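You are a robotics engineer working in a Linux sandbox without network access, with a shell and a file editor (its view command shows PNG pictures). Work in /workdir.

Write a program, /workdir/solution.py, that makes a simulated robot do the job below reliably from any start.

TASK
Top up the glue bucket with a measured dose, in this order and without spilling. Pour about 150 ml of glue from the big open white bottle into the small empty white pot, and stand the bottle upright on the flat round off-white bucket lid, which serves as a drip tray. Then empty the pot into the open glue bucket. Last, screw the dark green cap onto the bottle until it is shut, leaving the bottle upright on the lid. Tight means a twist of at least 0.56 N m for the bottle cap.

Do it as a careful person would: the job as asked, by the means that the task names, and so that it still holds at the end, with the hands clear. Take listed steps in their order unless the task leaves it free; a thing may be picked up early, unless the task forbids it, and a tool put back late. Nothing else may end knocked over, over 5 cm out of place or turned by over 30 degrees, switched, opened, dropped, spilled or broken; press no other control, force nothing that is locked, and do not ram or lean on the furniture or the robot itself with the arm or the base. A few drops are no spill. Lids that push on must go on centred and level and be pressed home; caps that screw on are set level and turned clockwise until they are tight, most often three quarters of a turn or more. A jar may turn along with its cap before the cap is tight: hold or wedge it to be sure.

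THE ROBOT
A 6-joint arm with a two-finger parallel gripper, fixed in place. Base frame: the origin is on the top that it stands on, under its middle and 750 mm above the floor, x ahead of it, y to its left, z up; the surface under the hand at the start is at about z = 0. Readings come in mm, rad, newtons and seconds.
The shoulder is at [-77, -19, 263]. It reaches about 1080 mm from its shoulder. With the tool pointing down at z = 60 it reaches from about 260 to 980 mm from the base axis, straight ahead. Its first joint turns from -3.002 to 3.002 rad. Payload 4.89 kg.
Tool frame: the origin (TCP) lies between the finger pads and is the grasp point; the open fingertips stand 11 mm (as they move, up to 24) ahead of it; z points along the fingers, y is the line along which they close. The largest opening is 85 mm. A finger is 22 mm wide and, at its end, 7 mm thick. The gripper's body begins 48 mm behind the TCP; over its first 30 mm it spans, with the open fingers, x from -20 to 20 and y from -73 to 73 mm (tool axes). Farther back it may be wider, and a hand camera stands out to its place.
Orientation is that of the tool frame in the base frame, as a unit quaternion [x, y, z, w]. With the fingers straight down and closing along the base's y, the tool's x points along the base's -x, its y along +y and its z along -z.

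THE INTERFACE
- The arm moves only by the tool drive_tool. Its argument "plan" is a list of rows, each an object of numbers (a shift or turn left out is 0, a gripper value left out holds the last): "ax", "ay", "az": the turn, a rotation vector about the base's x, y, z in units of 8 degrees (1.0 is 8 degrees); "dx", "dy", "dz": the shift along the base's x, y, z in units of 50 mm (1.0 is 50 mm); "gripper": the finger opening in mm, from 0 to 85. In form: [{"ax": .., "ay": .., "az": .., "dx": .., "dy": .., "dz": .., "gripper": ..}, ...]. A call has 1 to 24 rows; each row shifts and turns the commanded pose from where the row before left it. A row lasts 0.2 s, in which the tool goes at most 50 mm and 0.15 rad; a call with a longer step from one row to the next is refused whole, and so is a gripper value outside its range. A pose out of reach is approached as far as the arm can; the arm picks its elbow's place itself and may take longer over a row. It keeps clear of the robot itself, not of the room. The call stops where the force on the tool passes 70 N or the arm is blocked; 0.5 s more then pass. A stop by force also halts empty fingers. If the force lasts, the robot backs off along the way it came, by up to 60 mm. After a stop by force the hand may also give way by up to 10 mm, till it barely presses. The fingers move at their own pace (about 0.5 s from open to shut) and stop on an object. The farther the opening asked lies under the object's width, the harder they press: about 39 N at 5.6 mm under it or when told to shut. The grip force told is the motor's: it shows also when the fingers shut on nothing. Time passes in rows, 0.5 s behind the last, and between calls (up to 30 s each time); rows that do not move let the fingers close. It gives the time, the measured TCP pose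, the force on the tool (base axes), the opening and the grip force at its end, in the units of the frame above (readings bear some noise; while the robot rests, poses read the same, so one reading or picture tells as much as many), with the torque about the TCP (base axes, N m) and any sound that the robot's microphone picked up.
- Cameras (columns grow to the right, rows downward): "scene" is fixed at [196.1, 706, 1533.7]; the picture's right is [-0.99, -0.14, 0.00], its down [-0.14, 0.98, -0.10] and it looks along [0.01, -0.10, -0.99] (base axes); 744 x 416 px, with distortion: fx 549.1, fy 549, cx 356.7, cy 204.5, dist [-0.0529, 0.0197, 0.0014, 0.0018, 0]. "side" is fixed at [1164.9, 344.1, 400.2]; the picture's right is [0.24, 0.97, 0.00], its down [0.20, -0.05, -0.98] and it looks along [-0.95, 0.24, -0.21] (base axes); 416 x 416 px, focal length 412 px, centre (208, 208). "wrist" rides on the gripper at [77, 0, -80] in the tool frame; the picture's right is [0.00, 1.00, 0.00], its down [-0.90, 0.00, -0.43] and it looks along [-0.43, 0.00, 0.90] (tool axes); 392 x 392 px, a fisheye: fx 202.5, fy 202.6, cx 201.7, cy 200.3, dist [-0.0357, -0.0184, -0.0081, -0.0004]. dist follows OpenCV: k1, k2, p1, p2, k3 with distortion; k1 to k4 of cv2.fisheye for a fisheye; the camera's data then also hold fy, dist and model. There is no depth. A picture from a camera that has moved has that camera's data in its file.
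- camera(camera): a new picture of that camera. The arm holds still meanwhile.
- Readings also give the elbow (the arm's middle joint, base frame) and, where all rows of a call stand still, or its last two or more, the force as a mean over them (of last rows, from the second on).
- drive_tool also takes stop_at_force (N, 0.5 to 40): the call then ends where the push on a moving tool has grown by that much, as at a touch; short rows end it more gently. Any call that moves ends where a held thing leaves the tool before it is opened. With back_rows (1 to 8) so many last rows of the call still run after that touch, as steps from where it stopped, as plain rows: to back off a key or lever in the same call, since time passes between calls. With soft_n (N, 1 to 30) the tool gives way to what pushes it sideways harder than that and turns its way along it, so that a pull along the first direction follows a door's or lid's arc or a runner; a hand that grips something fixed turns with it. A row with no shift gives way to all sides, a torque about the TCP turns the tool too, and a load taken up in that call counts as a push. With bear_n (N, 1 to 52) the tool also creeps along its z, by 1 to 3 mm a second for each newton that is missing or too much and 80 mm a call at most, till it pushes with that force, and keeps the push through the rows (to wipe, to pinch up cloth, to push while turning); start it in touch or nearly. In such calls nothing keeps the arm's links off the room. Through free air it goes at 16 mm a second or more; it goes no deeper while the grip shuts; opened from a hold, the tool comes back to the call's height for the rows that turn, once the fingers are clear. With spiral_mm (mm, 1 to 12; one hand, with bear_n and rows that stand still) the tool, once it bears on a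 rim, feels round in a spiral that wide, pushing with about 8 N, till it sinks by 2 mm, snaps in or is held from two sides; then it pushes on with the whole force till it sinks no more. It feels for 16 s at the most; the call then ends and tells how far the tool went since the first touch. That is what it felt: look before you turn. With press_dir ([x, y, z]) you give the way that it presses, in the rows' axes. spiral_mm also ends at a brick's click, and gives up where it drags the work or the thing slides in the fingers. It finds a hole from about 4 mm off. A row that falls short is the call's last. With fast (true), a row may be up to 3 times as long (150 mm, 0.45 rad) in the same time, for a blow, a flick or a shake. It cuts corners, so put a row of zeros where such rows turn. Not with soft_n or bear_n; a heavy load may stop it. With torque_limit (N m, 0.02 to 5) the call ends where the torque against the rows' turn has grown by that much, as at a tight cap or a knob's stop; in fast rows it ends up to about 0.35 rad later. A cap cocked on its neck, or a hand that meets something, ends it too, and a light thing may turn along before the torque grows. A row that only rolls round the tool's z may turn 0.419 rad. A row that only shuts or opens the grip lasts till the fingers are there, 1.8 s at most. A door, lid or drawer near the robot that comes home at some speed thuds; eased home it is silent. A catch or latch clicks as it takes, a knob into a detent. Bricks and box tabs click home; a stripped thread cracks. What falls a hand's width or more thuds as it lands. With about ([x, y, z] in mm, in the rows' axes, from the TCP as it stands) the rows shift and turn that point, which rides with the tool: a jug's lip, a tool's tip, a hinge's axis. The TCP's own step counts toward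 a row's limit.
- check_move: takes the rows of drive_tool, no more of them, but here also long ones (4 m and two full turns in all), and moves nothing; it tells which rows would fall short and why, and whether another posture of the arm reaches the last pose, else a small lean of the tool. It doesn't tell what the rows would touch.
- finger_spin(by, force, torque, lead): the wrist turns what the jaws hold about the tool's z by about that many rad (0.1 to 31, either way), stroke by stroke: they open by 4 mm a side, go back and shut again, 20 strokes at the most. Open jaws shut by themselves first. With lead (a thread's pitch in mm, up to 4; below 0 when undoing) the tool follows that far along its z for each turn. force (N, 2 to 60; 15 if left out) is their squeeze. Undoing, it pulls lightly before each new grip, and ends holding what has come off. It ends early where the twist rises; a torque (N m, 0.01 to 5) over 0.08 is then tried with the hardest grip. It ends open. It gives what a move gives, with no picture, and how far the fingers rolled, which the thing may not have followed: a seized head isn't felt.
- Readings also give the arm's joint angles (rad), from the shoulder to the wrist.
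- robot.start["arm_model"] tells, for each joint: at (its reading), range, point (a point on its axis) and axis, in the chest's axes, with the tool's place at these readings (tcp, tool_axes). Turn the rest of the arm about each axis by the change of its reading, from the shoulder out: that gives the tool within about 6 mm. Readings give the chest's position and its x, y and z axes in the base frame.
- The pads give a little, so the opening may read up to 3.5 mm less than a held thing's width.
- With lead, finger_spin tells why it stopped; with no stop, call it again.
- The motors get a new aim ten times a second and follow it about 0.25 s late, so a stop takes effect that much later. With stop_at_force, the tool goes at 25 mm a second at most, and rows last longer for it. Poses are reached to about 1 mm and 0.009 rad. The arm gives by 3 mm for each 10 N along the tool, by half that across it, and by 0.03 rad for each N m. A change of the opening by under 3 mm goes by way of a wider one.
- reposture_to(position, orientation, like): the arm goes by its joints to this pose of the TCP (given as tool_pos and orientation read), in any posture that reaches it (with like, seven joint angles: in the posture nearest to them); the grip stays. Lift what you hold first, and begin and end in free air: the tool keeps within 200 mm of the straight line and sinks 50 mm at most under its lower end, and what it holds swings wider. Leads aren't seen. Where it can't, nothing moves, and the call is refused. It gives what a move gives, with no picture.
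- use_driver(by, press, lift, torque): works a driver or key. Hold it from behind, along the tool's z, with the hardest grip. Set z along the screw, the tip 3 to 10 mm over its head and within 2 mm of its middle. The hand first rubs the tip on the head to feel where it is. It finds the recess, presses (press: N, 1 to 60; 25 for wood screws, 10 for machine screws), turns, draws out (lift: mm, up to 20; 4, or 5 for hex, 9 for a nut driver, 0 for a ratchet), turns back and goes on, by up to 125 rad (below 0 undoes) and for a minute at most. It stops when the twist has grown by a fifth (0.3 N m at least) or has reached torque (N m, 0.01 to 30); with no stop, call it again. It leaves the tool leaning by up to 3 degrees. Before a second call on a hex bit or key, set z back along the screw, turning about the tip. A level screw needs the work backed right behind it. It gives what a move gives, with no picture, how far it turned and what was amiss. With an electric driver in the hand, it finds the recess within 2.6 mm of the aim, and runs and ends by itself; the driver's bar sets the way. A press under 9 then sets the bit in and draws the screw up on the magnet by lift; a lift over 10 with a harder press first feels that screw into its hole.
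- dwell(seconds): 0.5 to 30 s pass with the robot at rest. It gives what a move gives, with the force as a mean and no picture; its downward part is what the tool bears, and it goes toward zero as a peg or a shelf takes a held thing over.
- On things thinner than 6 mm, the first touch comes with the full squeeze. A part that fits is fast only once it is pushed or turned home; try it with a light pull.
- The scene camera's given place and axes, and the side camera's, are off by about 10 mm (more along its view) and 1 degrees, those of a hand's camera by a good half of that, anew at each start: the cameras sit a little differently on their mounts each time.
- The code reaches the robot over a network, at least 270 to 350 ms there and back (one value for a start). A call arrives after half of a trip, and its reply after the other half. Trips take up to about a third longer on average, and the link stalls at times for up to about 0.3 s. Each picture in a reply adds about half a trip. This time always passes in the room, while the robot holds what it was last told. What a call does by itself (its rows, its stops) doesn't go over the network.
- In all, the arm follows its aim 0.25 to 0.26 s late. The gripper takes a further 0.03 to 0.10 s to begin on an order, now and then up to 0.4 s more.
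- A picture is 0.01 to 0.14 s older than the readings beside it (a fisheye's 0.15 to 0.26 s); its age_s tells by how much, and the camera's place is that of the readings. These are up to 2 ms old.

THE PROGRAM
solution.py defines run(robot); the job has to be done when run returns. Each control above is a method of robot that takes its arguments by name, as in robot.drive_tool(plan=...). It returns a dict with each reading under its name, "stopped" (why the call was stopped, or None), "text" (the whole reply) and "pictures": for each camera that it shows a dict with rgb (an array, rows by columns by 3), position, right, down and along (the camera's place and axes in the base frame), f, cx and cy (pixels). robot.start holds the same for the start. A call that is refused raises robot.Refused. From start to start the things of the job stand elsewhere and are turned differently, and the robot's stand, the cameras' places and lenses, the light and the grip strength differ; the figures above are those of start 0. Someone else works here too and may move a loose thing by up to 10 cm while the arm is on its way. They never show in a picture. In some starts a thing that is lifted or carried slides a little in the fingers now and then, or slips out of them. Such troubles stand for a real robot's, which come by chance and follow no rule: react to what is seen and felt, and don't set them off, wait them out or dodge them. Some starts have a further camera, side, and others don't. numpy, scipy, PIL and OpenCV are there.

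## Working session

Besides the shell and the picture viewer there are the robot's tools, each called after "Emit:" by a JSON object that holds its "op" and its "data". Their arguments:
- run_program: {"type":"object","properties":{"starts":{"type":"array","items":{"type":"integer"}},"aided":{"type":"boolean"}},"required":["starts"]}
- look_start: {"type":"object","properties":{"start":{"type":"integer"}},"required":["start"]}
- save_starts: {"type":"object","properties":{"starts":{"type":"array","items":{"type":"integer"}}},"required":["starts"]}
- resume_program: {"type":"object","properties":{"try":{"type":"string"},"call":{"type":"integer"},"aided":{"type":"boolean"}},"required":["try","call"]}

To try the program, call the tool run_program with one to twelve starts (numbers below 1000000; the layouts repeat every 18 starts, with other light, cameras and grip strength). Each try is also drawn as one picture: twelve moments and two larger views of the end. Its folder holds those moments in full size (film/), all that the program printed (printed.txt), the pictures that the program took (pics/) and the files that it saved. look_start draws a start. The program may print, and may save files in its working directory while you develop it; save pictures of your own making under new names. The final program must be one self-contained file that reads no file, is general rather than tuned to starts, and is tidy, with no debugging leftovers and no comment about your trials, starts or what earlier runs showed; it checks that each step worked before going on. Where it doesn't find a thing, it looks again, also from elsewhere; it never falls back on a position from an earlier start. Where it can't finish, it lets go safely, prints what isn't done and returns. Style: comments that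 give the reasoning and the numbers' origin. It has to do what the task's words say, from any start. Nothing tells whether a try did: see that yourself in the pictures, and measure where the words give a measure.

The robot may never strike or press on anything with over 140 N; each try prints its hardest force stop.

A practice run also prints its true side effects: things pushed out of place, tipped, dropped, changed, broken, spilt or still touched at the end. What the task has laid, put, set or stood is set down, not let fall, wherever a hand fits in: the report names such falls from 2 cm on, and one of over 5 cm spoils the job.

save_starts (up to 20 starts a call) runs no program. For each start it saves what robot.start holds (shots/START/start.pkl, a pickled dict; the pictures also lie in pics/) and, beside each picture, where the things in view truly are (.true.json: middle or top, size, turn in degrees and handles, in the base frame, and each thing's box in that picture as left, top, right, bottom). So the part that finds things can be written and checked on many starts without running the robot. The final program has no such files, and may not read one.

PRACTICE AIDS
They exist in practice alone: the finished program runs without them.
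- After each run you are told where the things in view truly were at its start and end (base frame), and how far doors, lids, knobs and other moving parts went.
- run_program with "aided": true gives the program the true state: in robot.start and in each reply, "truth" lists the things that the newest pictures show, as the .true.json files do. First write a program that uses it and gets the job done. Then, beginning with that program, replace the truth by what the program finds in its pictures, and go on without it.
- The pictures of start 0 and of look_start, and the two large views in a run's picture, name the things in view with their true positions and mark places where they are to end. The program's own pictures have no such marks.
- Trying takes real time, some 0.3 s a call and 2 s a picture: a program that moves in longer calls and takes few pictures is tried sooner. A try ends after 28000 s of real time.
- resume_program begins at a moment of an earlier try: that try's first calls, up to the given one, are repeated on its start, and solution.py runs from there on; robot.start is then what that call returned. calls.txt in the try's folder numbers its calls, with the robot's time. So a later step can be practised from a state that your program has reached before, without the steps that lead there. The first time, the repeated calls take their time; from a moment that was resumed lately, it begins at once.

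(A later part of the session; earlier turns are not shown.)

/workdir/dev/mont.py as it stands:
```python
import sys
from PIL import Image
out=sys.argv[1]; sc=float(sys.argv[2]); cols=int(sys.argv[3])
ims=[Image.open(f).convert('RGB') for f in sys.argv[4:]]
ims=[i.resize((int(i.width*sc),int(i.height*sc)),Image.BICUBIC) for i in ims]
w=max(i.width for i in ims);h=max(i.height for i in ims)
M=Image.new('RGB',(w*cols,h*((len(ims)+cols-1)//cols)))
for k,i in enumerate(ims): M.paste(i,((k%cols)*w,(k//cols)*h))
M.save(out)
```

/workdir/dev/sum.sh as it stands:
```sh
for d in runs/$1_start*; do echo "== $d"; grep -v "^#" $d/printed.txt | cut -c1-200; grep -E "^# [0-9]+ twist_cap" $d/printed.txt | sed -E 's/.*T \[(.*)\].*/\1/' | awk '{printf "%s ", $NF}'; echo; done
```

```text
# 513 push<twist_cap<tighten_cap 4  p [283.9 619.7 272.5] F [ 0.5 -2.6 63.8] T [ 0.24 -0.01 -0.01] w 27.0 q6 -1.78 
# 514 twist_cap<tighten_cap<close_bottle 3  p [283.7 619.8 272.4] F [-1.7 -1.5 64.1] T [ 0.27 -0.06  0.38] w 27.0 q6 -1.70 
# 516 push<twist_cap<tighten_cap 4  p [283.7 619.8 272.4] F [-1.5 -1.  63.9] T [ 0.32 -0.07  0.15] w 27.0 q6 -1.69 
# 517 twist_cap<tighten_cap<close_bottle 3  p [283.4 619.9 272.4] F [-2.1  0.9 63.8] T [ 0.37 -0.13  0.53] w 27.0 q6 -1.62 
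# 519 push<twist_cap<tighten_cap 4  p [283.5 620.2 272.4] F [-1.2 -0.  65.4] T [ 0.39 -0.11  0.31] w 27.0 q6 -1.61 
# 520 twist_cap<tighten_cap<close_bottle 3  p [283.2 620.6 272.5] F [-1.6 -0.1 65.8] T [ 0.35 -0.06  0.63] w 27.2 q6 -1.53 
# 522 push<twist_cap<tighten_cap 4  p [283.2 620.5 272.5] F [-0.7 -0.8 65.8] T [ 0.27 -0.15  0.16] w 27.2 q6 -1.51 
# 524 twist_cap<tighten_cap<close_bottle 3  p [283.1 621.1 272.5] F [-1.4  0.5 65.3] T [ 0.36 -0.16  0.67] w 26.8 q6 -1.44 
# 526 retreat<tighten_cap<close_bottle 9  p [283.1 620.5 274.6] F [1.  0.5 0.2] T [0.   0.   0.03] w 23.5 q6 -1.43 STOP stopped in row 8: the held thing left the tool; the commanded pose is now the measured one
# 527 retreat<tighten_cap<close_bottle 2  p [283.3 622.2 281. ] F [ 0.5 -0.6  0.3] T [ 0.    0.01 -0.05] w 23.5 q6 -1.43 
# 529 grip<tighten_cap<close_bottle 1  p [283.4 622.5 281. ] F [ 0.1 -0.2 -0. ] T [ 0.   -0.02  0.01] w 71.0 q6 -1.43 
# 530 retreat<tighten_cap<close_bottle 1  p [283.1 621.9 302.9] F [ 0.4 -0.6  0.2] T [0.   0.02 0.02] w 71.0 q6 -1.43 
Tightened the cap with 0.61 N m.
#      spot lid fish [281.  621.6   0. ] d [0.6 0.8] sh 0.76 r 102.0 ok 
#      spot lid scene [281.8 621.5   0. ] d [1.4 0.7] sh 0.87 r 101.6 ok 
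# 532  2  p [281.3 620.9 363.4] F [ 0.2  0.2 -0.5] T [0.01 0.   0.  ] w 85.3 q6 -1.43 
Done.

start 117: the program ran to its end; ended at 484 s after 202 calls; force stops 0; side effects: none; picture: runs/047_start117/film.png
truly, at the start (base frame, mm): glue refill bottle middle [277.0, 831.0, 119.0], turned -148.0 degrees; glue pot middle [550.0, 737.0, 45.0], turned 47.0 degrees; bucket lid middle [280.0, 620.0, 5.0], turned -180.0 degrees; glue bucket middle [269.0, 323.0, 95.0], turned -172.0 degrees
truly, at the end (base frame, mm): glue refill bottle middle [284.0, 622.0, 128.0], turned -173.0 degrees; glue pot middle [65.0, 523.0, 48.0], turned 19.0 degrees; bucket lid middle [281.0, 621.0, 4.0], turned 179.0 degrees; glue bucket middle [269.0, 323.0, 95.0], turned -172.0 degrees; bottle cap middle [284.0, 622.0, 243.0], turned -103.0 degrees; foil scrap middle [246.0, 485.0, 3.0], turned -180.0 degrees; bucket handle middle [322.0, 331.0, 94.0], turned to -135.0 degrees (shut -135.0, open 135.0); empty sachet middle [402.0, 482.0, 5.0], its own corners [[380.0, 501.0, 0.0], [372.0, 476.0, 1.0], [421.0, 458.0, 4.0], [431.0, 492.0, 0.0]], 76% lying open; paper scrap middle [84.0, 532.0, 2.0], turned -180.0 degrees; empty sachet middle [134.0, 448.0, 4.0], its own corners [[170.0, 462.0, 0.0], [130.0, 487.0, 3.0], [106.0, 440.0, 1.0], [139.0, 409.0, 0.0]], 95% lying open; wrapper scrap middle [385.0, 414.0, 3.0], turned 180.0 degrees
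truly, parts that move: bucket handle turns from -135 (shut) to 135 (open) degrees: -135 at the start, -135 to -135 on the way, -135 at the end
 STOP stopped in row 7: the force on the tool changed by as much as was asked; the commanded pos
# 454 push<tighten_cap<close_bottle 5  p [284.3 619.7 274.1] F [-0.2  0.1 10. ] T [-0.01  0.02 -0.02] w 23.9 q6 -1.78 
# 457 push<tighten_cap<close_bottle 6  p [284.4 619.9 273.9] F [-1.2 -2.  24.5] T [-0.13  0.11 -0.04] w 24.9 q6 -1.77 
# 459 push<tighten_cap<close_bottle 6  p [284.6 619.8 273.4] F [-2.6 -3.6 42.8] T [-0.17  0.14  0.02] w 26.1 q6 -1.78 
# 461 push<twist_cap<tighten_cap 6  p [284.5 620.1 273.1] F [-1.8 -3.1 54. ] T [-0.12  0.17  0.01] w 26.5 q6 -1.77 
# 463 push<twist_cap<tighten_cap 5  p [284.5 620.  272.8] F [-2.4 -2.7 61.5] T [-0.04  0.18  0.01] w 27.7 q6 -1.78 
# 464 push<twist_cap<tighten_cap 4  p [284.2 619.6 272.6] F [ 0.5 -1.2 63.4] T [ 0.11  0.1  -0.01] w 28.3 q6 -1.78 
# 466 twist_cap<tighten_cap<close_bottle 3  p [283.8 619.2 272.4] F [ 1.7 -1.3 62.7] T [0.14 0.02 0.41] w 28.8 q6 -1.71 
# 467 push<twist_cap<tighten_cap 4  p [283.8 619.  272.3] F [-0.8 -0.  65.9] T [ 0.16 -0.05  0.26] w 28.8 q6 -1.70 
# 469 twist_cap<tighten_cap<close_bottle 3  p [284.  619.2 272.4] F [-1.6  0.8 66. ] T [0.18 0.02 0.54] w 28.5 q6 -1.61 
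# 470 push<twist_cap<tighten_cap 4  p [283.8 619.2 272.4] F [ 0.1 -0.  65.7] T [ 0.21 -0.04  0.24] w 28.8 q6 -1.60 
# 472 twist_cap<tighten_cap<close_bottle 3  p [283.5 619.2 272.3] F [ 0.1  0.6 65.3] T [ 0.17 -0.08  0.72] w 28.8 q6 -1.53 
# 474 push<twist_cap<tighten_cap 4  p [283.4 619.2 272.3] F [ 0.1  0.  65.8] T [ 0.21 -0.07  0.27] w 28.8 q6 -1.51 
# 475 twist_cap<tighten_cap<close_bottle 3  p [283.1 619.2 272.3] F [-0.4 -0.5 66.4] T [ 0.26 -0.11  0.7 ] w 28.8 q6 -1.44 
# 478 retreat<tighten_cap<close_bottle 9  p [282.9 618.8 274.7] F [-0.2 -0.8  1.5] T [-0.04  0.04 -0.01] w 23.2 q6 -1.44 STOP stopped in row 9: the held thing left the tool; the commanded pose is now the measured one
# 479 retreat<tighten_cap<close_bottle 2  p [284.5 619.4 280.3] F [-0.2  0.3 -0.6] T [ 0.    0.04 -0.03] w 23.2 q6 -1.44 
# 480 grip<tighten_cap<close_bottle 1  p [284.5 619.5 280.2] F [-0.1 -0.  -0.2] T [ 0.04 -0.03  0.  ] w 70.5 q6 -1.44 
# 482 retreat<tighten_cap<close_bottle 1  p [283.5 619.3 303.2] F [ 0.4 -0.2  1.4] T [-0.02 -0.02  0.02] w 70.5 q6 -1.44 
Tightened the cap with 0.65 N m.
#      spot lid fish [281.  620.1   0. ] d [-0.6  0.4] sh 0.78 r 101.9 ok 
#      spot lid scene [282.1 619.2   0. ] d [ 0.6 -0.4] sh 0.86 r 101.7 ok 
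# 484  2  p [282.5 619.2 364.4] F [-0.1  0.7  0.1] T [ 0.03  0.03 -0.02] w 85.6 q6 -1.43 
Done.

start 118: the program ran to its end; ended at 478 s after 202 calls; force stops 0; side effects: none; picture: runs/047_start118/film.png
truly, at the start (base frame, mm): glue refill bottle middle [161.0, 820.0, 119.0], turned -13.0 degrees; glue pot middle [540.0, 861.0, 45.0], turned 85.0 degrees; bucket lid middle [330.0, 620.0, 5.0], turned -180.0 degrees; glue bucket middle [319.0, 323.0, 95.0], turned -172.0 degrees
truly, at the end (base frame, mm): glue refill bottle middle [335.0, 624.0, 128.0], turned -31.0 degrees; glue pot middle [126.0, 538.0, 48.0], turned 48.0 degrees; bucket lid middle [331.0, 621.0, 4.0], turned 179.0 degrees; glue bucket middle [319.0, 323.0, 95.0], turned -172.0 degrees; bottle cap middle [335.0, 624.0, 243.0], turned -95.0 degrees; foil scrap middle [296.0, 485.0, 3.0], turned -180.0 degrees; bucket handle middle [372.0, 331.0, 94.0], turned to -135.0 degrees (shut -135.0, open 135.0); empty sachet middle [452.0, 482.0, 5.0], its own corners [[430.0, 501.0, 0.0], [422.0, 476.0, 1.0], [471.0, 458.0, 4.0], [481.0, 492.0, 0.0]], 76% lying open; paper scrap middle [268.0, 458.0, 2.0], turned 180.0 degrees; paper scrap middle [134.0, 531.0, 2.0], turned -180.0 degrees; empty sachet middle [184.0, 448.0, 4.0], its own corners [[220.0, 462.0, 0.0], [180.0, 487.0, 3.0], [156.0, 440.0, 1.0], [189.0, 409.0, 0.0]], 95% lying open; wrapper scrap middle [435.0, 414.0, 3.0], turned 180.0 degrees
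truly, parts that move: bucket handle turns from -135 (shut) to 135 (open) degrees: -135 at the start, -135 to -135 on the way, -135 at the end
q6 -1.76 STOP stopped in row 8: the force on the tool changed by as much as was asked; the commanded pos
# 448 push<tighten_cap<close_bottle 5  p [333.7 625.3 274.1] F [-1.6 -0.3 12.1] T [-0.09  0.07  0.05] w 23.7 q6 -1.77 
# 450 push<tighten_cap<close_bottle 6  p [332.9 625.  273.7] F [ 0.5 -0.3 21.6] T [-0.07  0.08  0.02] w 24.6 q6 -1.77 
# 453 push<tighten_cap<close_bottle 7  p [333.1 626.2 273.5] F [-1.  -3.6 41.8] T [-0.26  0.13  0.01] w 24.8 q6 -1.77 
# 455 push<twist_cap<tighten_cap 6  p [333.3 626.2 273.2] F [-3.7 -4.5 57.6] T [-0.18  0.17  0.  ] w 26.6 q6 -1.77 
# 457 push<twist_cap<tighten_cap 5  p [333.  625.5 272.9] F [ 0.1 -2.5 61.6] T [-0.11  0.09 -0.01] w 27.2 q6 -1.77 
# 458 push<twist_cap<tighten_cap 4  p [333.1 625.3 272.8] F [-1.2 -0.7 63.1] T [-0.03  0.15  0.01] w 27.5 q6 -1.77 
# 460 twist_cap<tighten_cap<close_bottle 3  p [333.2 625.1 272.7] F [-1.2 -1.1 61.6] T [-0.04  0.03  0.4 ] w 27.5 q6 -1.70 
# 461 push<twist_cap<tighten_cap 4  p [333.3 625.1 272.7] F [-1.5 -0.  64.6] T [-0.04  0.06  0.14] w 27.9 q6 -1.69 
# 463 twist_cap<tighten_cap<close_bottle 3  p [333.3 625.  272.6] F [-0.6  2.1 64.4] T [0.01 0.   0.64] w 27.9 q6 -1.61 
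# 465 push<twist_cap<tighten_cap 4  p [333.4 625.4 272.6] F [-0.5 -2.  67.1] T [-0.07  0.02  0.26] w 27.9 q6 -1.60 
# 466 twist_cap<tighten_cap<close_bottle 3  p [333.2 625.5 272.6] F [ 2.1 -2.1 66.4] T [-0.02 -0.06  0.69] w 27.9 q6 -1.52 
# 468 push<twist_cap<tighten_cap 4  p [333.5 625.5 272.6] F [-1.4 -1.2 67. ] T [-0.05 -0.02  0.28] w 27.9 q6 -1.51 
# 469 twist_cap<tighten_cap<close_bottle 3  p [333.4 625.2 272.5] F [ 0.3  1.1 63.7] T [ 0.04 -0.13  0.67] w 27.9 q6 -1.44 
# 472 retreat<tighten_cap<close_bottle 9  p [333.5 622.7 275. ] F [1.3 1.2 2.6] T [-0.02 -0.01  0.04] w 23.7 q6 -1.43 STOP stopped in row 9: the held thing left the tool; the commanded pose is now the measured one
# 473 retreat<tighten_cap<close_bottle 2  p [333.3 624.2 281. ] F [0.1 0.7 0.2] T [ 0.03 -0.01  0.06] w 23.7 q6 -1.43 
# 474 grip<tighten_cap<close_bottle 1  p [333.4 624.2 281. ] F [-0.2 -0.  -0. ] T [0.02 0.01 0.01] w 70.2 q6 -1.43 
# 475 retreat<tighten_cap<close_bottle 1  p [333.7 625.1 302.4] F [-0.3  0.3  0.3] T [-0.01  0.    0.  ] w 70.2 q6 -1.43 
Tightened the cap with 0.67 N m.
#      spot lid fish [330.4 623.5   0. ] d [-0.5  0.7] sh 0.77 r 102.4 ok 
#      spot lid scene [331.9 623.1   0. ] d [1.  0.3] sh 0.78 r 101.5 ok 
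# 478  2  p [331.8 624.5 362.5] F [ 0.2 -0.4 -1.2] T [ 0.   -0.01 -0.01] w 85.1 q6 -1.43 
Done.

start 119: the program ran to its end; ended at 474 s after 202 calls; force stops 0; side effects: none; picture: runs/047_start119/film.png
truly, at the start (base frame, mm): glue refill bottle middle [141.0, 842.0, 119.0], turned -40.0 degrees; glue pot middle [550.0, 692.0, 45.0], turned 24.0 degrees; bucket lid middle [280.0, 620.0, 5.0], turned -180.0 degrees; glue bucket middle [269.0, 323.0, 95.0], turned -172.0 degrees
truly, at the end (base frame, mm): glue refill bottle middle [285.0, 625.0, 128.0], turned -59.0 degrees; glue pot middle [82.0, 535.0, 49.0], turned 31.0 degrees; bucket lid middle [281.0, 621.0, 4.0], turned 179.0 degrees; glue bucket middle [269.0, 323.0, 95.0], turned -172.0 degrees; bottle cap middle [286.0, 625.0, 243.0], turned -105.0 degrees; foil scrap middle [246.0, 485.0, 3.0], turned -180.0 degrees; bucket handle middle [322.0, 331.0, 94.0], turned to -135.0 degrees (shut -135.0, open 135.0); empty sachet middle [402.0, 482.0, 5.0], its own corners [[380.0, 501.0, 0.0], [372.0, 476.0, 1.0], [421.0, 458.0, 4.0], [431.0, 492.0, 0.0]], 76% lying open; paper scrap middle [84.0, 530.0, 2.0], turned -180.0 degrees; empty sachet middle [134.0, 448.0, 4.0], its own corners [[170.0, 462.0, 0.0], [130.0, 487.0, 3.0], [106.0, 440.0, 1.0], [139.0, 409.0, 0.0]], 95% lying open; wrapper scrap middle [385.0, 414.0, 3.0], turned 180.0 degrees
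truly, parts that move: bucket handle turns from -135 (shut) to 135 (open) degrees: -135 at the start, -135 to -135 on the way, -135 at the end
444 push<tighten_cap<close_bottle 5  p [283.2 626.1 274.3] F [-0.8 -0.9 10.6] T [-0.09  0.09  0.  ] w 24.1 q6 -1.77 
# 446 push<tighten_cap<close_bottle 6  p [283.2 625.9 273.9] F [-1.2 -1.5 24.2] T [-0.1   0.11  0.  ] w 24.9 q6 -1.77 
# 448 push<tighten_cap<close_bottle 6  p [283.5 625.5 273.2] F [-2.4 -2.7 41.7] T [-0.11  0.12 -0.01] w 26.5 q6 -1.78 
# 450 push<twist_cap<tighten_cap 6  p [283.3 625.5 272.9] F [-1.1 -4.6 56.4] T [-0.04  0.13  0.03] w 27.4 q6 -1.78 
# 452 push<twist_cap<tighten_cap 5  p [283.4 625.4 272.7] F [-1.9 -3.2 59.7] T [-0.02  0.04  0.01] w 28.5 q6 -1.78 
# 453 push<twist_cap<tighten_cap 4  p [283.2 625.1 272.7] F [-0.1 -1.  62.4] T [0.03 0.07 0.  ] w 28.5 q6 -1.78 
# 455 push<twist_cap<tighten_cap 4  p [283.2 625.1 272.7] F [-0.2 -0.8 64.2] T [ 0.02  0.06 -0.01] w 28.5 q6 -1.78 
# 456 twist_cap<tighten_cap<close_bottle 3  p [283.2 624.9 272.6] F [ 0.1  2.1 64.8] T [0.08 0.   0.4 ] w 28.9 q6 -1.70 
# 458 push<twist_cap<tighten_cap 4  p [283.3 624.8 272.6] F [-0.6  0.8 63.6] T [0.15 0.05 0.16] w 28.9 q6 -1.70 
# 459 twist_cap<tighten_cap<close_bottle 3  p [283.2 625.2 272.5] F [-0.4 -1.  64.4] T [0.06 0.01 0.53] w 28.9 q6 -1.62 
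# 461 push<twist_cap<tighten_cap 4  p [283.2 625.2 272.5] F [-0.5 -1.3 66.1] T [0.05 0.   0.24] w 28.9 q6 -1.61 
# 462 twist_cap<tighten_cap<close_bottle 3  p [283.2 625.1 272.4] F [-0.9  0.6 65.7] T [ 0.14 -0.08  0.68] w 28.9 q6 -1.53 
# 464 push<twist_cap<tighten_cap 4  p [283.3 625.3 272.4] F [-0.8 -0.1 66. ] T [ 0.1  -0.08  0.26] w 28.9 q6 -1.51 
# 466 twist_cap<tighten_cap<close_bottle 3  p [283.4 625.2 272.4] F [-1.1  1.6 65.3] T [ 0.15 -0.23  0.69] w 28.4 q6 -1.44 
# 468 retreat<tighten_cap<close_bottle 9  p [282.6 622.8 275.5] F [-0.8  0.1 -1.2] T [-0.04 -0.01 -0.01] w 24.3 q6 -1.44 STOP stopped in row 9: the held thing left the tool; the commanded pose is now the measured one
# 469 retreat<tighten_cap<close_bottle 2  p [283.7 624.6 280.5] F [ 0.2 -0.1 -0.1] T [0.04 0.   0.  ] w 24.3 q6 -1.44 
# 471 grip<tighten_cap<close_bottle 1  p [283.7 624.6 280.5] F [-0.3  0.   0. ] T [ 0.    0.02 -0.02] w 70.2 q6 -1.44 
# 472 retreat<tighten_cap<close_bottle 1  p [284.5 622.8 302.6] F [-0.4  0.3 -0.5] T [0.   0.02 0.03] w 70.2 q6 -1.45 
Tightened the cap with 0.63 N m.
#      spot lid fish [279.3 622.3   0. ] d [-0.4  0.6] sh 0.74 r 102.1 ok 
#      spot lid scene [280.1 622.    0. ] d [0.5 0.3] sh 0.89 r 101.4 ok 
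# 474  2  p [282.3 622.7 363.2] F [-1.  -0.6 -0.1] T [ 0.   -0.04  0.  ] w 85.3 q6 -1.44 
Done.
```

```bash
cd /workdir; bash dev/sum.sh 047 | cut -c1-170 | awk '!/Looking for the bottle/' | uniq | head -90
```

```text
== runs/047_start108
Poured 147 ml.
Trouble while trying to stand the bottle on the lid: the bottle has slid down in the fingers.
Trouble while trying to stand the bottle on the lid: the bottle has slipped.
Trouble while trying to stand the bottle on the lid: the lid has been moved.
Trouble while trying to stand the bottle on the lid: the bottle isn't where it was.
Trouble while trying to stand the bottle on the lid: the lid has been moved.
Trouble while trying to stand the bottle on the lid: stopped in row 10: the held thing left the tool; the commanded pose is now the measured one.
Tightened the cap with 0.63 N m.
Done.
0.39 0.52 0.68 0.68 
== runs/047_start109
Trouble while trying to pour 150 ml into the pot: stopped in row 7: the held thing left the tool; the commanded pose is now the measured one.
Poured 155 ml.
Tightened the cap with 0.63 N m.
Done.
0.43 0.56 0.66 0.67 
== runs/047_start110
Poured 148 ml.
Tightened the cap with 0.62 N m.
Done.
0.44 0.54 0.65 0.66 
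== runs/047_start111
Trouble while trying to pour 150 ml into the pot: stopped in row 22: the held thing left the tool; the commanded pose is now the measured one.
Trouble while trying to pour 150 ml into the pot: the bottle isn't where it was.
Trouble while trying to pour 150 ml into the pot: the bottle isn't to be seen standing anywhere near.
Trouble while trying to pour 150 ml into the pot: the bottle isn't where it was.
Trouble while trying to pour 150 ml into the pot: the bottle isn't to be seen standing anywhere near.
Not done: pour 150 ml into the pot; stand the bottle on the lid; empty the pot into the bucket; screw the cap on tight.

== runs/047_start112
Trouble while trying to pour 150 ml into the pot: stopped in row 10: the held thing left the tool; the commanded pose is now the measured one.
Poured 148 ml.
Trouble while trying to stand the bottle on the lid: the bottle has slid down in the fingers.
Trouble while trying to screw the cap on tight: the cap took only 0.56 N m.
Trouble while trying to screw the cap on tight: a fingertip is sliding off the cap.
Tightened the cap with 0.59 N m.
Done.
0.33 0.54 0.56 0.58 0.53 0.55 0.55 0.5 0.55 0.6 0.52 0.47 0.57 0.49 0.18 0.5 0.56 0.54 0.42 0.5 0.46 0.26 0.62 0.51 0.62 0.52 
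== runs/047_start113
Trouble while trying to pour 150 ml into the pot: the pot isn't where it was.
Poured 140 ml.
Tightened the cap with 0.62 N m.
Done.
0.4 0.56 0.69 0.62 
== runs/047_start114
Trouble while trying to pour 150 ml into the pot: the pot doesn't stand where the stream will fall.
Trouble while trying to pour 150 ml into the pot: the fingers have not got the pot.
Poured 148 ml.
Trouble while trying to stand the bottle on the lid: stopped in row 6: the held thing left the tool; the commanded pose is now the measured one.
Tightened the cap with 0.61 N m.
Done.
0.43 0.57 0.67 0.59 
== runs/047_start115
Trouble while trying to pour 150 ml into the pot: the arm fell short.
Trouble in letting go: the arm fell short.
Trouble in letting go: stopped in row 7: the held thing left the tool; the commanded pose is now the measured one.
Trouble while trying to pour 150 ml into the pot: the bottle isn't to be seen standing anywhere near.
Trouble while trying to pour 150 ml into the pot: the bottle isn't where it was.
Trouble while trying to pour 150 ml into the pot: the bottle isn't to be seen standing anywhere near.
Trouble while trying to pour 150 ml into the pot: the bottle isn't where it was.
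Not done: pour 150 ml into the pot; stand the bottle on the lid; empty the pot into the bucket; screw the cap on tight.

== runs/047_start116
Trouble while trying to pour 150 ml into the pot: the bottle has slipped.
Poured 154 ml.
Trouble while trying to stand the bottle on the lid: the bottle has slid down in the fingers.
Tightened the cap with 0.61 N m.
Done.
0.38 0.53 0.63 0.67 
== runs/047_start117
Poured 146 ml.
Tightened the cap with 0.65 N m.
Done.
0.41 0.54 0.72 0.7 
== runs/047_start118
Poured 149 ml.
Tightened the cap with 0.67 N m.
Done.
0.4 0.64 0.69 0.67 
== runs/047_start119
Poured 145 ml.
Tightened the cap with 0.63 N m.
Done.
0.4 0.53 0.68 0.69 
```

```bash
cd /workdir; for s in 111 115; do echo == $s; n=$(grep -n "Trouble" runs/047_start$s/printed.txt | head -1 | cut -d: -f1); grep -v "spot " runs/047_start$s/printed.txt | awk '/grasp/&&/w 3[5-9]/{f=1} f{print} /Looking/{if(f)exit}' | cut -c1-230; done
```

```text
== 111
# 48 touch<grasp<take 4 {'stop_at_force': 6} p [394.5 862.5  82.2] F [0.9 0.  0.1] T [ 0.04 -0.01 -0.02] w 35.5 q6 2.62 
# 49 go<settle<grasp 1  p [394.6 862.5  82.4] F [0.2 0.  0.1] T [ 0.01  0.06 -0.01] w 35.5 q6 2.62 
# 50 go<settle<grasp 1  p [392.4 859.6  83. ] F [ 1.   0.3 -0.1] T [-0.02 -0.02 -0.01] w 35.5 q6 2.63 
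# 51 grip<grasp<take 1  p [392.5 859.6  82.5] F [-0.   0.   0.2] T [-0.01  0.    0.03] w 8.5 q6 2.63 
# 60 carry<fetch_pot<fill_pot 34  p [103.3 501.1 100.7] F [-0.1  0.1 -0.2] T [-0.06 -0.04 -0.04] w 7.2 q6 0.20 
# 62 touch<set_down<fetch_pot 9 {'stop_at_force': 4} p [103.7 500.2  87.5] F [0.5 0.6 0.7] T [ 0.02  0.01 -0.02] w 7.2 q6 0.19 STOP stopped in row 7: the force on the tool changed by as much as was asked; the commanded pos
# 63 go<set_down<fetch_pot 1  p [103.8 499.6  87.1] F [1.2 0.  3.9] T [0.04 0.12 0.02] w 7.2 q6 0.19 
# 65 grip<release<set_down 1  p [103.8 499.7  87.3] F [0.3 0.3 0.3] T [0.   0.02 0.  ] w 35.9 q6 0.19 
# 66 retreat<release<set_down 5  p [167.  542.6 164.4] F [-1.1  0.3  0.2] T [ 0.    0.01 -0.04] w 35.9 q6 0.15 
# 71 travel_to<travel<approach 13  p [291.5 762.  287.6] F [-0.1 -0.7  0. ] T [ 0.01 -0.02  0.03] w 85.2 q6 0.81 
# 75 go<settle<approach 3  p [246.1 773.8 258.7] F [ 0.2 -0.5 -0.3] T [-0.03  0.01 -0.01] w 85.2 q6 0.88 
# 76 go<settle<approach 1  p [244.3 772.3 260.8] F [ 0.1  0.1 -0.5] T [0.03 0.   0.  ] w 85.2 q6 0.89 
# 78 go<settle<approach 1  p [244.4 773.2 260.3] F [-0.5 -0.3  0.2] T [-0.03  0.02 -0.01] w 85.2 q6 0.89 
# 79 go<settle<approach 1  p [245.3 773.1 260.4] F [0.9 0.  0.1] T [ 0.    0.02 -0.01] w 85.2 q6 0.90 
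# 82 touch<grasp<take 4 {'stop_at_force': 6} p [200.9 784.6 231.8] F [-0.7  0.4  0.1] T [-0.02  0.    0.  ] w 85.2 q6 0.97 
# 83 go<settle<grasp 1  p [201.  784.6 231.8] F [-0.1 -0.1 -0. ] T [ 0.   -0.01  0.05] w 85.2 q6 0.97 
# 84 go<settle<grasp 1  p [198.6 786.1 232.1] F [-0.6  0.4  0.4] T [-0.01 -0.01  0.01] w 85.2 q6 0.96 
# 86 grip<grasp<take 1  p [198.7 786.2 232.3] F [-0.  -1.1  0.3] T [-0.06  0.    0.03] w 39.0 q6 0.96 
# 88 carry<fill_pot 2  p [198.9 772.9 261.2] F [  0.3   0.8 -11.3] T [-0.02 -0.03  0.01] w 36.6 q6 0.84 
# 90 touch<check_slide<fill_pot 7 {'stop_at_force': 4} p [199.3 771.9 240.6] F [ -0.5  -0.7 -10.9] T [ 0.01  0.   -0.01] w 36.6 q6 0.84 
# 92 go<check_slide<fill_pot 1  p [199.2 772.4 260.3] F [  0.2   0.7 -11. ] T [-0.02 -0.02  0.01] w 36.6 q6 0.84 
# 100 carry<fill_pot 28  p [256.1 334.9 453.8] F [  0.1  -0.2 -11.9] T [-0.01 -0.05  0.  ] w 36.6 q6 0.60 
# 104 touch<fill_pot 6 {'stop_at_force': 6} p [256.1 334.6 371.9] F [  0.3  -0.6 -12. ] T [-0.02 -0.03 -0.01] w 36.6 q6 0.60 
# 106 go<settle<fill_pot 1  p [256.  334.7 372.1] F [  0.   -0.3 -11.4] T [0.01 0.03 0.04] w 36.6 q6 0.60 
# 107 go<settle<fill_pot 1  p [257.9 333.  372.9] F [  0.1  -0.2 -11.4] T [ 0.01 -0.04  0.03] w 36.6 q6 0.59 
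# 137 rest 30 [  0.07   0.02 -11.43] [-0.05  0.    0.04] 36.6
# TIP peak 89.37 brink 84.90 poured 0.0
# 140 go<tip_bottle<tip_bottle 3  p [243.2 347.7 373.3] F [ -0.5   0.6 -10.7] T [ 0.    0.   -0.03] w 36.6 q6 0.64 
# 143 tip_bottle<tip_bottle<dose 12  p [142.6 448.9 358.5] F [ 4.8 -5.  -6.3] T [-0.02 -0.02  0.1 ] w 36.6 q6 1.75 
# 149 tip_bottle<tip_bottle<dose 24  p [ 91.1 502.7 281.9] F [ 2.1 -3.2 -2.9] T [-0.05 -0.02 -0.02] w 36.6 q6 2.18 
# 155 tip_bottle<tip_bottle<dose 22  p [244.2 347.1 376.7] F [ 0.5  0.7 -0.2] T [-0.01 -0.01  0.03] w 0.0 q6 0.64 STOP stopped in row 22: the held thing left the tool; the commanded pose is now the measured on
Trouble while trying to pour 150 ml into the pot: stopped in row 22: the held thing left the tool; the commanded pose is now the measured one.
#    truth {}
#    truth {}
# 157 retreat<release<let_go 2  p [244.1 347.2 376.8] F [-0.6 -0.1  0.6] T [ 0.   -0.01  0.02] w 0.0 q6 0.63 STOP stopped in row 1: the held thing left the tool; the commanded pose is now the measured one
# 158 retreat<release<let_go 2  p [245.1 348.3 416.1] F [-0.1 -0.4 -0.4] T [0.   0.01 0.  ] w 0.0 q6 0.64 
# 160 grip<release<let_go 1  p [245.2 348.3 415.7] F [ 0.2 -0.2 -0.2] T [ 0.01  0.02 -0.03] w 85.2 q6 0.64 
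# 162 retreat<release<let_go 5  p [309.1 277.2 471. ] F [0.2 0.5 0.3] T [-0.02  0.    0.  ] w 85.2 q6 0.45 
Looking for the bottle from elsewhere.
== 115
# 52 touch<grasp<take 4 {'stop_at_force': 6} p [527.1 838.5  81.3] F [0.4 0.2 0.3] T [0.03 0.03 0.  ] w 35.8 q6 -2.84 
# 53 go<settle<grasp 1  p [527.  838.4  81.3] F [0.2 0.2 0.2] T [-0.02  0.   -0.02] w 35.8 q6 -2.84 
# 54 go<settle<grasp 1  p [527.2 838.4  82.2] F [-0.3 -0.2  0.5] T [-0.02 -0.04  0.01] w 35.8 q6 -2.83 
# 56 grip<grasp<take 1  p [527.1 838.5  82.3] F [ 0.2 -0.1  0.4] T [-0.01  0.01 -0.02] w 8.5 q6 -2.83 
# 60 carry<fetch_pot<fill_pot 19  p [ 95.3 567.6 110.6] F [-0.8  0.3 -0.5] T [ 0.01 -0.01 -0.03] w 7.3 q6 -2.31 
# 63 touch<set_down<fetch_pot 12 {'stop_at_force': 4} p [ 95.6 568.1  88.3] F [-0.6 -0.1 -0.1] T [-0.07  0.   -0.01] w 7.3 q6 -2.31 STOP stopped in row 10: the force on the tool changed by as much as was asked; the commanded po
# 64 go<set_down<fetch_pot 1  p [ 95.8 567.2  88.1] F [-0.9  0.4  2.3] T [-0.17  0.05 -0.01] w 7.3 q6 -2.31 
# 65 grip<release<set_down 1  p [ 95.8 567.2  87.1] F [-0.3  0.1  0.7] T [0.01 0.01 0.04] w 35.8 q6 -2.31 
# 67 retreat<release<set_down 5  p [ 24.5 535.4 164.6] F [0.  0.5 0. ] T [ 0.03  0.   -0.01] w 35.8 q6 -2.12 
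# 78 travel_to<travel<approach 38  p [196.5 804.9 286.6] F [ 0.4 -0.8  0.2] T [-0.01  0.02 -0.01] w 85.0 q6 0.90 
# 81 go<settle<approach 3  p [148.8 813.8 258.3] F [-0.1  0.3 -0.3] T [ 0.01 -0.01  0.04] w 85.0 q6 0.99 
# 82 go<settle<approach 1  p [150.5 812.9 260.7] F [-0.1  0.4  0.3] T [-0.02 -0.02 -0.03] w 85.0 q6 0.99 
# 84 go<settle<approach 1  p [150.5 813.  260.7] F [-0.1 -0.7 -0.2] T [-0.01  0.    0.  ] w 85.0 q6 0.99 
# 85 go<settle<approach 1  p [150.5 813.2 259.4] F [-0.2  0.7  0.2] T [-0.01  0.03 -0.01] w 85.0 q6 0.97 
# 88 touch<grasp<take 4 {'stop_at_force': 6} p [104.2 823.4 232.4] F [ 0.3 -0.2  0.2] T [ 0.   -0.03  0.  ] w 85.0 q6 1.05 
# 89 go<settle<grasp 1  p [104.5 823.4 232.5] F [0.1 0.  0.3] T [0.01 0.   0.01] w 85.0 q6 1.06 
# 90 go<settle<grasp 1  p [103.3 823.2 232.6] F [-0.3 -0.4 -0.2] T [ 0.03 -0.02 -0.04] w 85.0 q6 1.08 
# 92 grip<grasp<take 1  p [103.6 823.6 232.8] F [0.2 1.2 0.1] T [-0.02  0.02  0.03] w 38.6 q6 1.08 
# 97 carry<fill_pot 19  p [272.5 535.4 261.1] F [ -0.7   0.6 -11.7] T [0.06 0.02 0.01] w 36.8 q6 0.33 
# 99 touch<check_slide<fill_pot 4 {'stop_at_force': 4} p [272.4 536.3 250.6] F [ -0.1  -0.2 -11. ] T [0.01 0.03 0.  ] w 36.8 q6 0.33 
# 100 go<check_slide<fill_pot 1  p [272.4 535.4 260.9] F [  0.1   0.1 -11.5] T [0.01 0.02 0.01] w 36.8 q6 0.33 
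# 107 carry<fill_pot 23  p [259.  285.4 454. ] F [ -1.1  -0.4 -11.2] T [ 0.02  0.   -0.03] w 36.8 q6 0.63 
# 111 touch<fill_pot 6 {'stop_at_force': 6} p [259.  286.2 372.9] F [ -1.1   0.4 -11.8] T [0.03 0.03 0.  ] w 36.8 q6 0.63 
# 112 go<settle<fill_pot 1  p [258.9 286.3 373.1] F [  0.1  -0.1 -11.7] T [0.04 0.01 0.02] w 36.8 q6 0.63 
# 113 go<settle<fill_pot 1  p [259.9 285.4 372.9] F [  0.4   0.5 -12.2] T [ 0.03  0.02 -0.01] w 36.8 q6 0.62 
# 144 rest 30 [  0.01   0.   -11.53] [ 0.06 -0.02  0.  ] 36.8
# TIP peak 89.37 brink 84.90 poured 0.0
# 146 go<tip_bottle<tip_bottle 3  p [249.6 303.6 371.8] F [  0.5  -0.5 -11.3] T [ 0.02 -0.06  0.02] w 36.8 q6 0.69 
# 149 tip_bottle<tip_bottle<dose 12  p [200.4 396.3 371.7] F [ 2.7 -4.4 -9.6] T [-0.12 -0.07  0.03] w 36.7 q6 1.71 STOP the arm fell short
# 151 tip_bottle<tip_bottle<dose 9  p [250.  304.8 370.9] F [  0.6  -0.4 -11.8] T [ 0.   -0.02 -0.01] w 36.7 q6 0.69 
Trouble while trying to pour 150 ml into the pot: the arm fell short.
#    truth {}
#    truth {}
# 159 back_out<let_go<let_go 26  p [272.1 536.9 258.5] F [ -0.1  -0.1 -11.2] T [-0.04  0.02 -0.01] w 36.7 q6 0.33 
# 161 touch<set_down<let_go 12 {'stop_at_force': 4} p [272.8 536.5 249.1] F [-0.7  0.  -8.5] T [-0.02  0.03  0.02] w 36.7 q6 0.32 STOP stopped in row 5: the force on the tool changed by as much as was asked; the commanded pos
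# 162 go<set_down<let_go 1  p [272.4 536.7 249. ] F [-1.  -0.2 -4.5] T [-0.08  0.03 -0.04] w 36.7 q6 0.33 
# 164 grip<release<set_down 1  p [273.2 537.1 249.2] F [-0.1  0.  -1.6] T [ 0.01 -0.02 -0.01] w 85.0 q6 0.33 
# 166 retreat<release<set_down 5  p [367.3 550.1 301.5] F [0.  0.1 0. ] T [ 0.02 -0.01 -0.02] w 85.0 q6 0.28 
# 169 travel_to<travel<approach 3  p [367.  534.1 296.9] F [-0.2  0.2 -0.7] T [-0.02  0.01  0.03] w 85.0 q6 0.36 
# 172 go<settle<approach 3  p [319.5 535.1 269.6] F [-0.3 -0.6 -0.2] T [ 0.01 -0.02  0.03] w 85.0 q6 0.39 
# 173 go<settle<approach 1  p [320.9 535.3 268.4] F [-0.6  0.4  0.1] T [ 0.01 -0.02  0.01] w 85.0 q6 0.39 
# 175 go<settle<approach 1  p [320.8 535.3 268.4] F [-0.6 -0.7  0.1] T [ 0.01  0.   -0.01] w 85.0 q6 0.39 
# 176 go<settle<approach 1  p [321.2 534.4 269.5] F [-0.1  0.3 -0.7] T [0.01 0.01 0.01] w 85.0 q6 0.39 
# 179 touch<grasp<take 4 {'stop_at_force': 6} p [272.6 536.1 241.9] F [-0.2  0.1 -0.3] T [0.01 0.01 0.  ] w 85.0 q6 0.42 
# 180 go<settle<grasp 1  p [272.7 536.1 241.9] F [-0.2  0.   0.3] T [ 0.01  0.02 -0.01] w 85.0 q6 0.42 
# 181 go<settle<grasp 1  p [272.7 536.  241.7] F [0.1 0.3 0. ] T [-0.02 -0.01  0.02] w 85.0 q6 0.42 
# 183 grip<grasp<take 1  p [272.9 536.2 241.5] F [0.1 0.4 0.2] T [-0.04  0.01  0.  ] w 38.4 q6 0.43 
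# 184 carry<fill_pot 2  p [272.7 520.6 260.4] F [ -0.3   0.7 -11.3] T [-0.01 -0.12 -0.04] w 37.6 q6 0.43 
# 186 touch<check_slide<fill_pot 4 {'stop_at_force': 4} p [271.9 520.1 250.5] F [  0.2   0.4 -11. ] T [0.02 0.01 0.  ] w 37.6 q6 0.43 
# 187 go<check_slide<fill_pot 1  p [272.8 520.9 260.4] F [ -0.5   0.4 -11.7] T [-0.01  0.01 -0.01] w 37.6 q6 0.43 
# 193 carry<fill_pot 22  p [260.  285.3 454. ] F [ -0.6   0.2 -11.7] T [ 0.05  0.01 -0.01] w 37.6 q6 0.63 
# 197 touch<fill_pot 6 {'stop_at_force': 6} p [259.9 285.8 372.8] F [  0.4   0.1 -11.2] T [0.02 0.02 0.01] w 37.6 q6 0.63 
# 198 go<settle<fill_pot 1  p [259.8 285.4 372.7] F [  0.2   0.  -11.5] T [0.01 0.02 0.04] w 37.6 q6 0.63 
# 200 go<settle<fill_pot 1  p [259.4 286.  372.5] F [ -0.2   0.2 -11.8] T [0.   0.03 0.03] w 37.6 q6 0.62 
# TIP peak 89.37 brink 84.90 poured 0.0
# 202 go<tip_bottle<tip_bottle 3  p [251.  303.  372.2] F [ -0.6   0.1 -11.1] T [ 0.02  0.04 -0.02] w 37.6 q6 0.68 
# 204 tip_bottle<tip_bottle<dose 12  p [200.3 396.9 371.5] F [ 2.  -4.3 -9.1] T [-0.11  0.04 -0.09] w 37.6 q6 1.72 STOP the arm fell short
# 207 tip_bottle<tip_bottle<dose 9  p [249.5 303.6 371.5] F [ -0.7  -0.8 -12.1] T [-0.04  0.02 -0.01] w 36.8 q6 0.68 
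Trouble while trying to pour 150 ml into the pot: the arm fell short.
#    truth {}
#    truth {}
# 215 back_out<let_go<let_go 25  p [271.6 521.8 259.5] F [  0.6   1.2 -12. ] T [-0.04 -0.02  0.  ] w 36.3 q6 0.41 
# 217 touch<set_down<let_go 12 {'stop_at_force': 4} p [271.6 522.4 248.1] F [ 0.7  0.2 -8.9] T [-0.11 -0.01  0.03] w 36.3 q6 0.41 STOP stopped in row 6: the force on the tool changed by as much as was asked; the commanded pos
# 218 go<set_down<let_go 1  p [272.2 521.9 248.2] F [-0.7  0.4 -5.9] T [-0.03  0.09  0.  ] w 36.3 q6 0.41 
# 220 grip<release<set_down 1  p [272.7 522.6 248.7] F [ 0.2 -0.  -1.4] T [-0.02  0.01  0.03] w 84.9 q6 0.41 
# 222 retreat<release<set_down 5  p [367.1 516.8 301.4] F [-0.2 -0.9 -0.1] T [ 0.03 -0.02  0.02] w 85.0 q6 0.35 
# 224 travel_to<travel<approach 2  p [367.7 520.8 296.7] F [0.4 0.1 0.4] T [-0.01 -0.01  0.03] w 85.0 q6 0.34 
# 228 go<settle<approach 3  p [320.5 521.1 269.4] F [ 0.8 -0.7 -0.1] T [0.01 0.02 0.03] w 85.0 q6 0.37 
# 229 go<settle<approach 1  p [321.8 521.1 268.4] F [0.8 0.8 0.4] T [0. 0. 0.] w 85.4 q6 0.38 
# 231 go<settle<approach 1  p [321.8 521.1 268.5] F [ 0.3  0.6 -0.3] T [ 0.    0.01 -0.02] w 85.4 q6 0.38 
# 232 go<settle<approach 1  p [320.5 521.8 268.3] F [ 0.8 -0.3  0.8] T [-0.02  0.02  0.02] w 84.9 q6 0.38 
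# 235 touch<grasp<take 4 {'stop_at_force': 6} p [273.3 523.9 241.4] F [ 0.2  0.2 -0.1] T [-0.02  0.   -0.01] w 84.9 q6 0.41 
# 236 go<settle<grasp 1  p [273.4 523.8 241.4] F [ 0.  -0.4 -0. ] T [0.   0.02 0.02] w 84.9 q6 0.41 
# 237 go<settle<grasp 1  p [273.5 523.7 241.3] F [-0.6  0.2  0.7] T [ 0.01  0.01 -0.01] w 85.1 q6 0.41 
# 239 grip<grasp<take 1  p [273.5 523.7 241.5] F [ 0.  -0.2  0.2] T [ 0.02  0.   -0.02] w 38.8 q6 0.41 
# 240 carry<fill_pot 1  p [273.4 522.5 260. ] F [  0.7   0.3 -11.5] T [0.02 0.   0.02] w 36.3 q6 0.41 
# 242 touch<check_slide<fill_pot 4 {'stop_at_force': 4} p [272.9 523.4 249.4] F [ -1.1   0.1 -11.5] T [ 0.02  0.01 -0.02] w 36.3 q6 0.41 
# 243 go<check_slide<fill_pot 1  p [273.9 522.7 260.5] F [ -0.3  -0.3 -10.9] T [0.02 0.03 0.  ] w 36.3 q6 0.41 
# 249 carry<fill_pot 21  p [259.5 285.8 453.3] F [ -0.2  -0.7 -11.3] T [ 0.02 -0.06  0.01] w 36.3 q6 0.63 
# 254 touch<fill_pot 6 {'stop_at_force': 6} p [260.1 286.1 372.2] F [  0.5  -0.8 -12.3] T [-0.03 -0.02  0.  ] w 36.3 q6 0.63 
# 255 go<settle<fill_pot 1  p [260.  286.  372.3] F [  0.2   0.2 -11.6] T [ 0.04 -0.02 -0.03] w 36.3 q6 0.63 
# 256 go<settle<fill_pot 1  p [259.7 285.7 372.2] F [ -0.7  -0.1 -11.9] T [ 0.01  0.04 -0.02] w 36.3 q6 0.63 
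# TIP peak 89.37 brink 84.90 poured 0.0
# 258 go<tip_bottle<tip_bottle 3  p [250.1 303.3 372.3] F [  0.    0.4 -12. ] T [ 0.01 -0.01  0.01] w 36.3 q6 0.69 
# 261 tip_bottle<tip_bottle<dose 12  p [183.4 427.8 357.4] F [ 2.7 -5.2 -6.5] T [-0.19  0.02 -0.04] w 36.3 q6 1.94 
# 267 tip_bottle<tip_bottle<dose 24  p [147.6 495.2 279.1] F [ 0.9 -2.1 -2.3] T [ 0.14  0.12 -0.03] w 36.3 q6 2.34 
# 270 tip_bottle<tip_bottle<dose 22  p [195.5 406.9 365.5] F [ 2.2 -3.1 -7.4] T [0.22 0.06 0.04] w 36.3 q6 1.78 STOP the arm fell short
Trouble while trying to pour 150 ml into the pot: the arm fell short.
#    truth {}
#    truth {}
# 272 back_out<let_go<let_go 28  p [195.5 406.9 365.5] F [ 2.5 -2.9 -8. ] T [0.16 0.1  0.  ] w 36.3 q6 1.78 STOP the arm fell short
Trouble in letting go: the arm fell short.
# 274 back_out<let_go<let_go 13  p [229.3 457.2 322.2] F [-0.3 -0.2 -0.6] T [ 0.05 -0.01  0.02] w 0.0 q6 1.19 STOP stopped in row 7: the held thing left the tool; the commanded pose is now the measured one
Trouble in letting go: stopped in row 7: the held thing left the tool; the commanded pose is now the measured one.
# 276 retreat<release<let_go 2  p [229.2 457.  362.4] F [-0.2  0.8 -0.4] T [ 0.01 -0.01 -0.02] w 0.0 q6 1.19 
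# 277 grip<release<let_go 1  p [229.3 457.  362.3] F [-0.   0.2  0.2] T [0.03 0.04 0.01] w 85.4 q6 1.19 
# 279 retreat<release<let_go 5  p [287.4 420.7 448.5] F [-0.6  0.  -0.4] T [ 0.   -0.03  0.01] w 85.4 q6 1.04 
Looking for the bottle from elsewhere.
```

```bash
cd /workdir; ls -ld --time-style=full-iso runs/047_start* | awk '{print $7, $9}'; nproc; uptime; python dev/mont.py /tmp/m.png 1 3 $(ls runs/047_start111/pics/*wrist.png | awk -F/ '{n=substr($NF,1,3)+0; if(n>=56 && n<=80) print}' | head -6)
```

```text
08:32:01.776226629 runs/047_start108
08:25:14.876244903 runs/047_start109
08:24:50.188246011 runs/047_start110
08:28:38.092235776 runs/047_start111
08:29:31.084233397 runs/047_start112
08:25:14.860244903 runs/047_start113
08:25:39.568243794 runs/047_start114
10:38:53.787884782 runs/047_start115
08:26:00.884242836 runs/047_start116
08:25:24.996244448 runs/047_start117
08:24:03.620248103 runs/047_start118
08:25:15.548244872 runs/047_start119
2
 11:30:10 up 16:29,  0 users,  load average: 0.00, 0.00, 0.00
```

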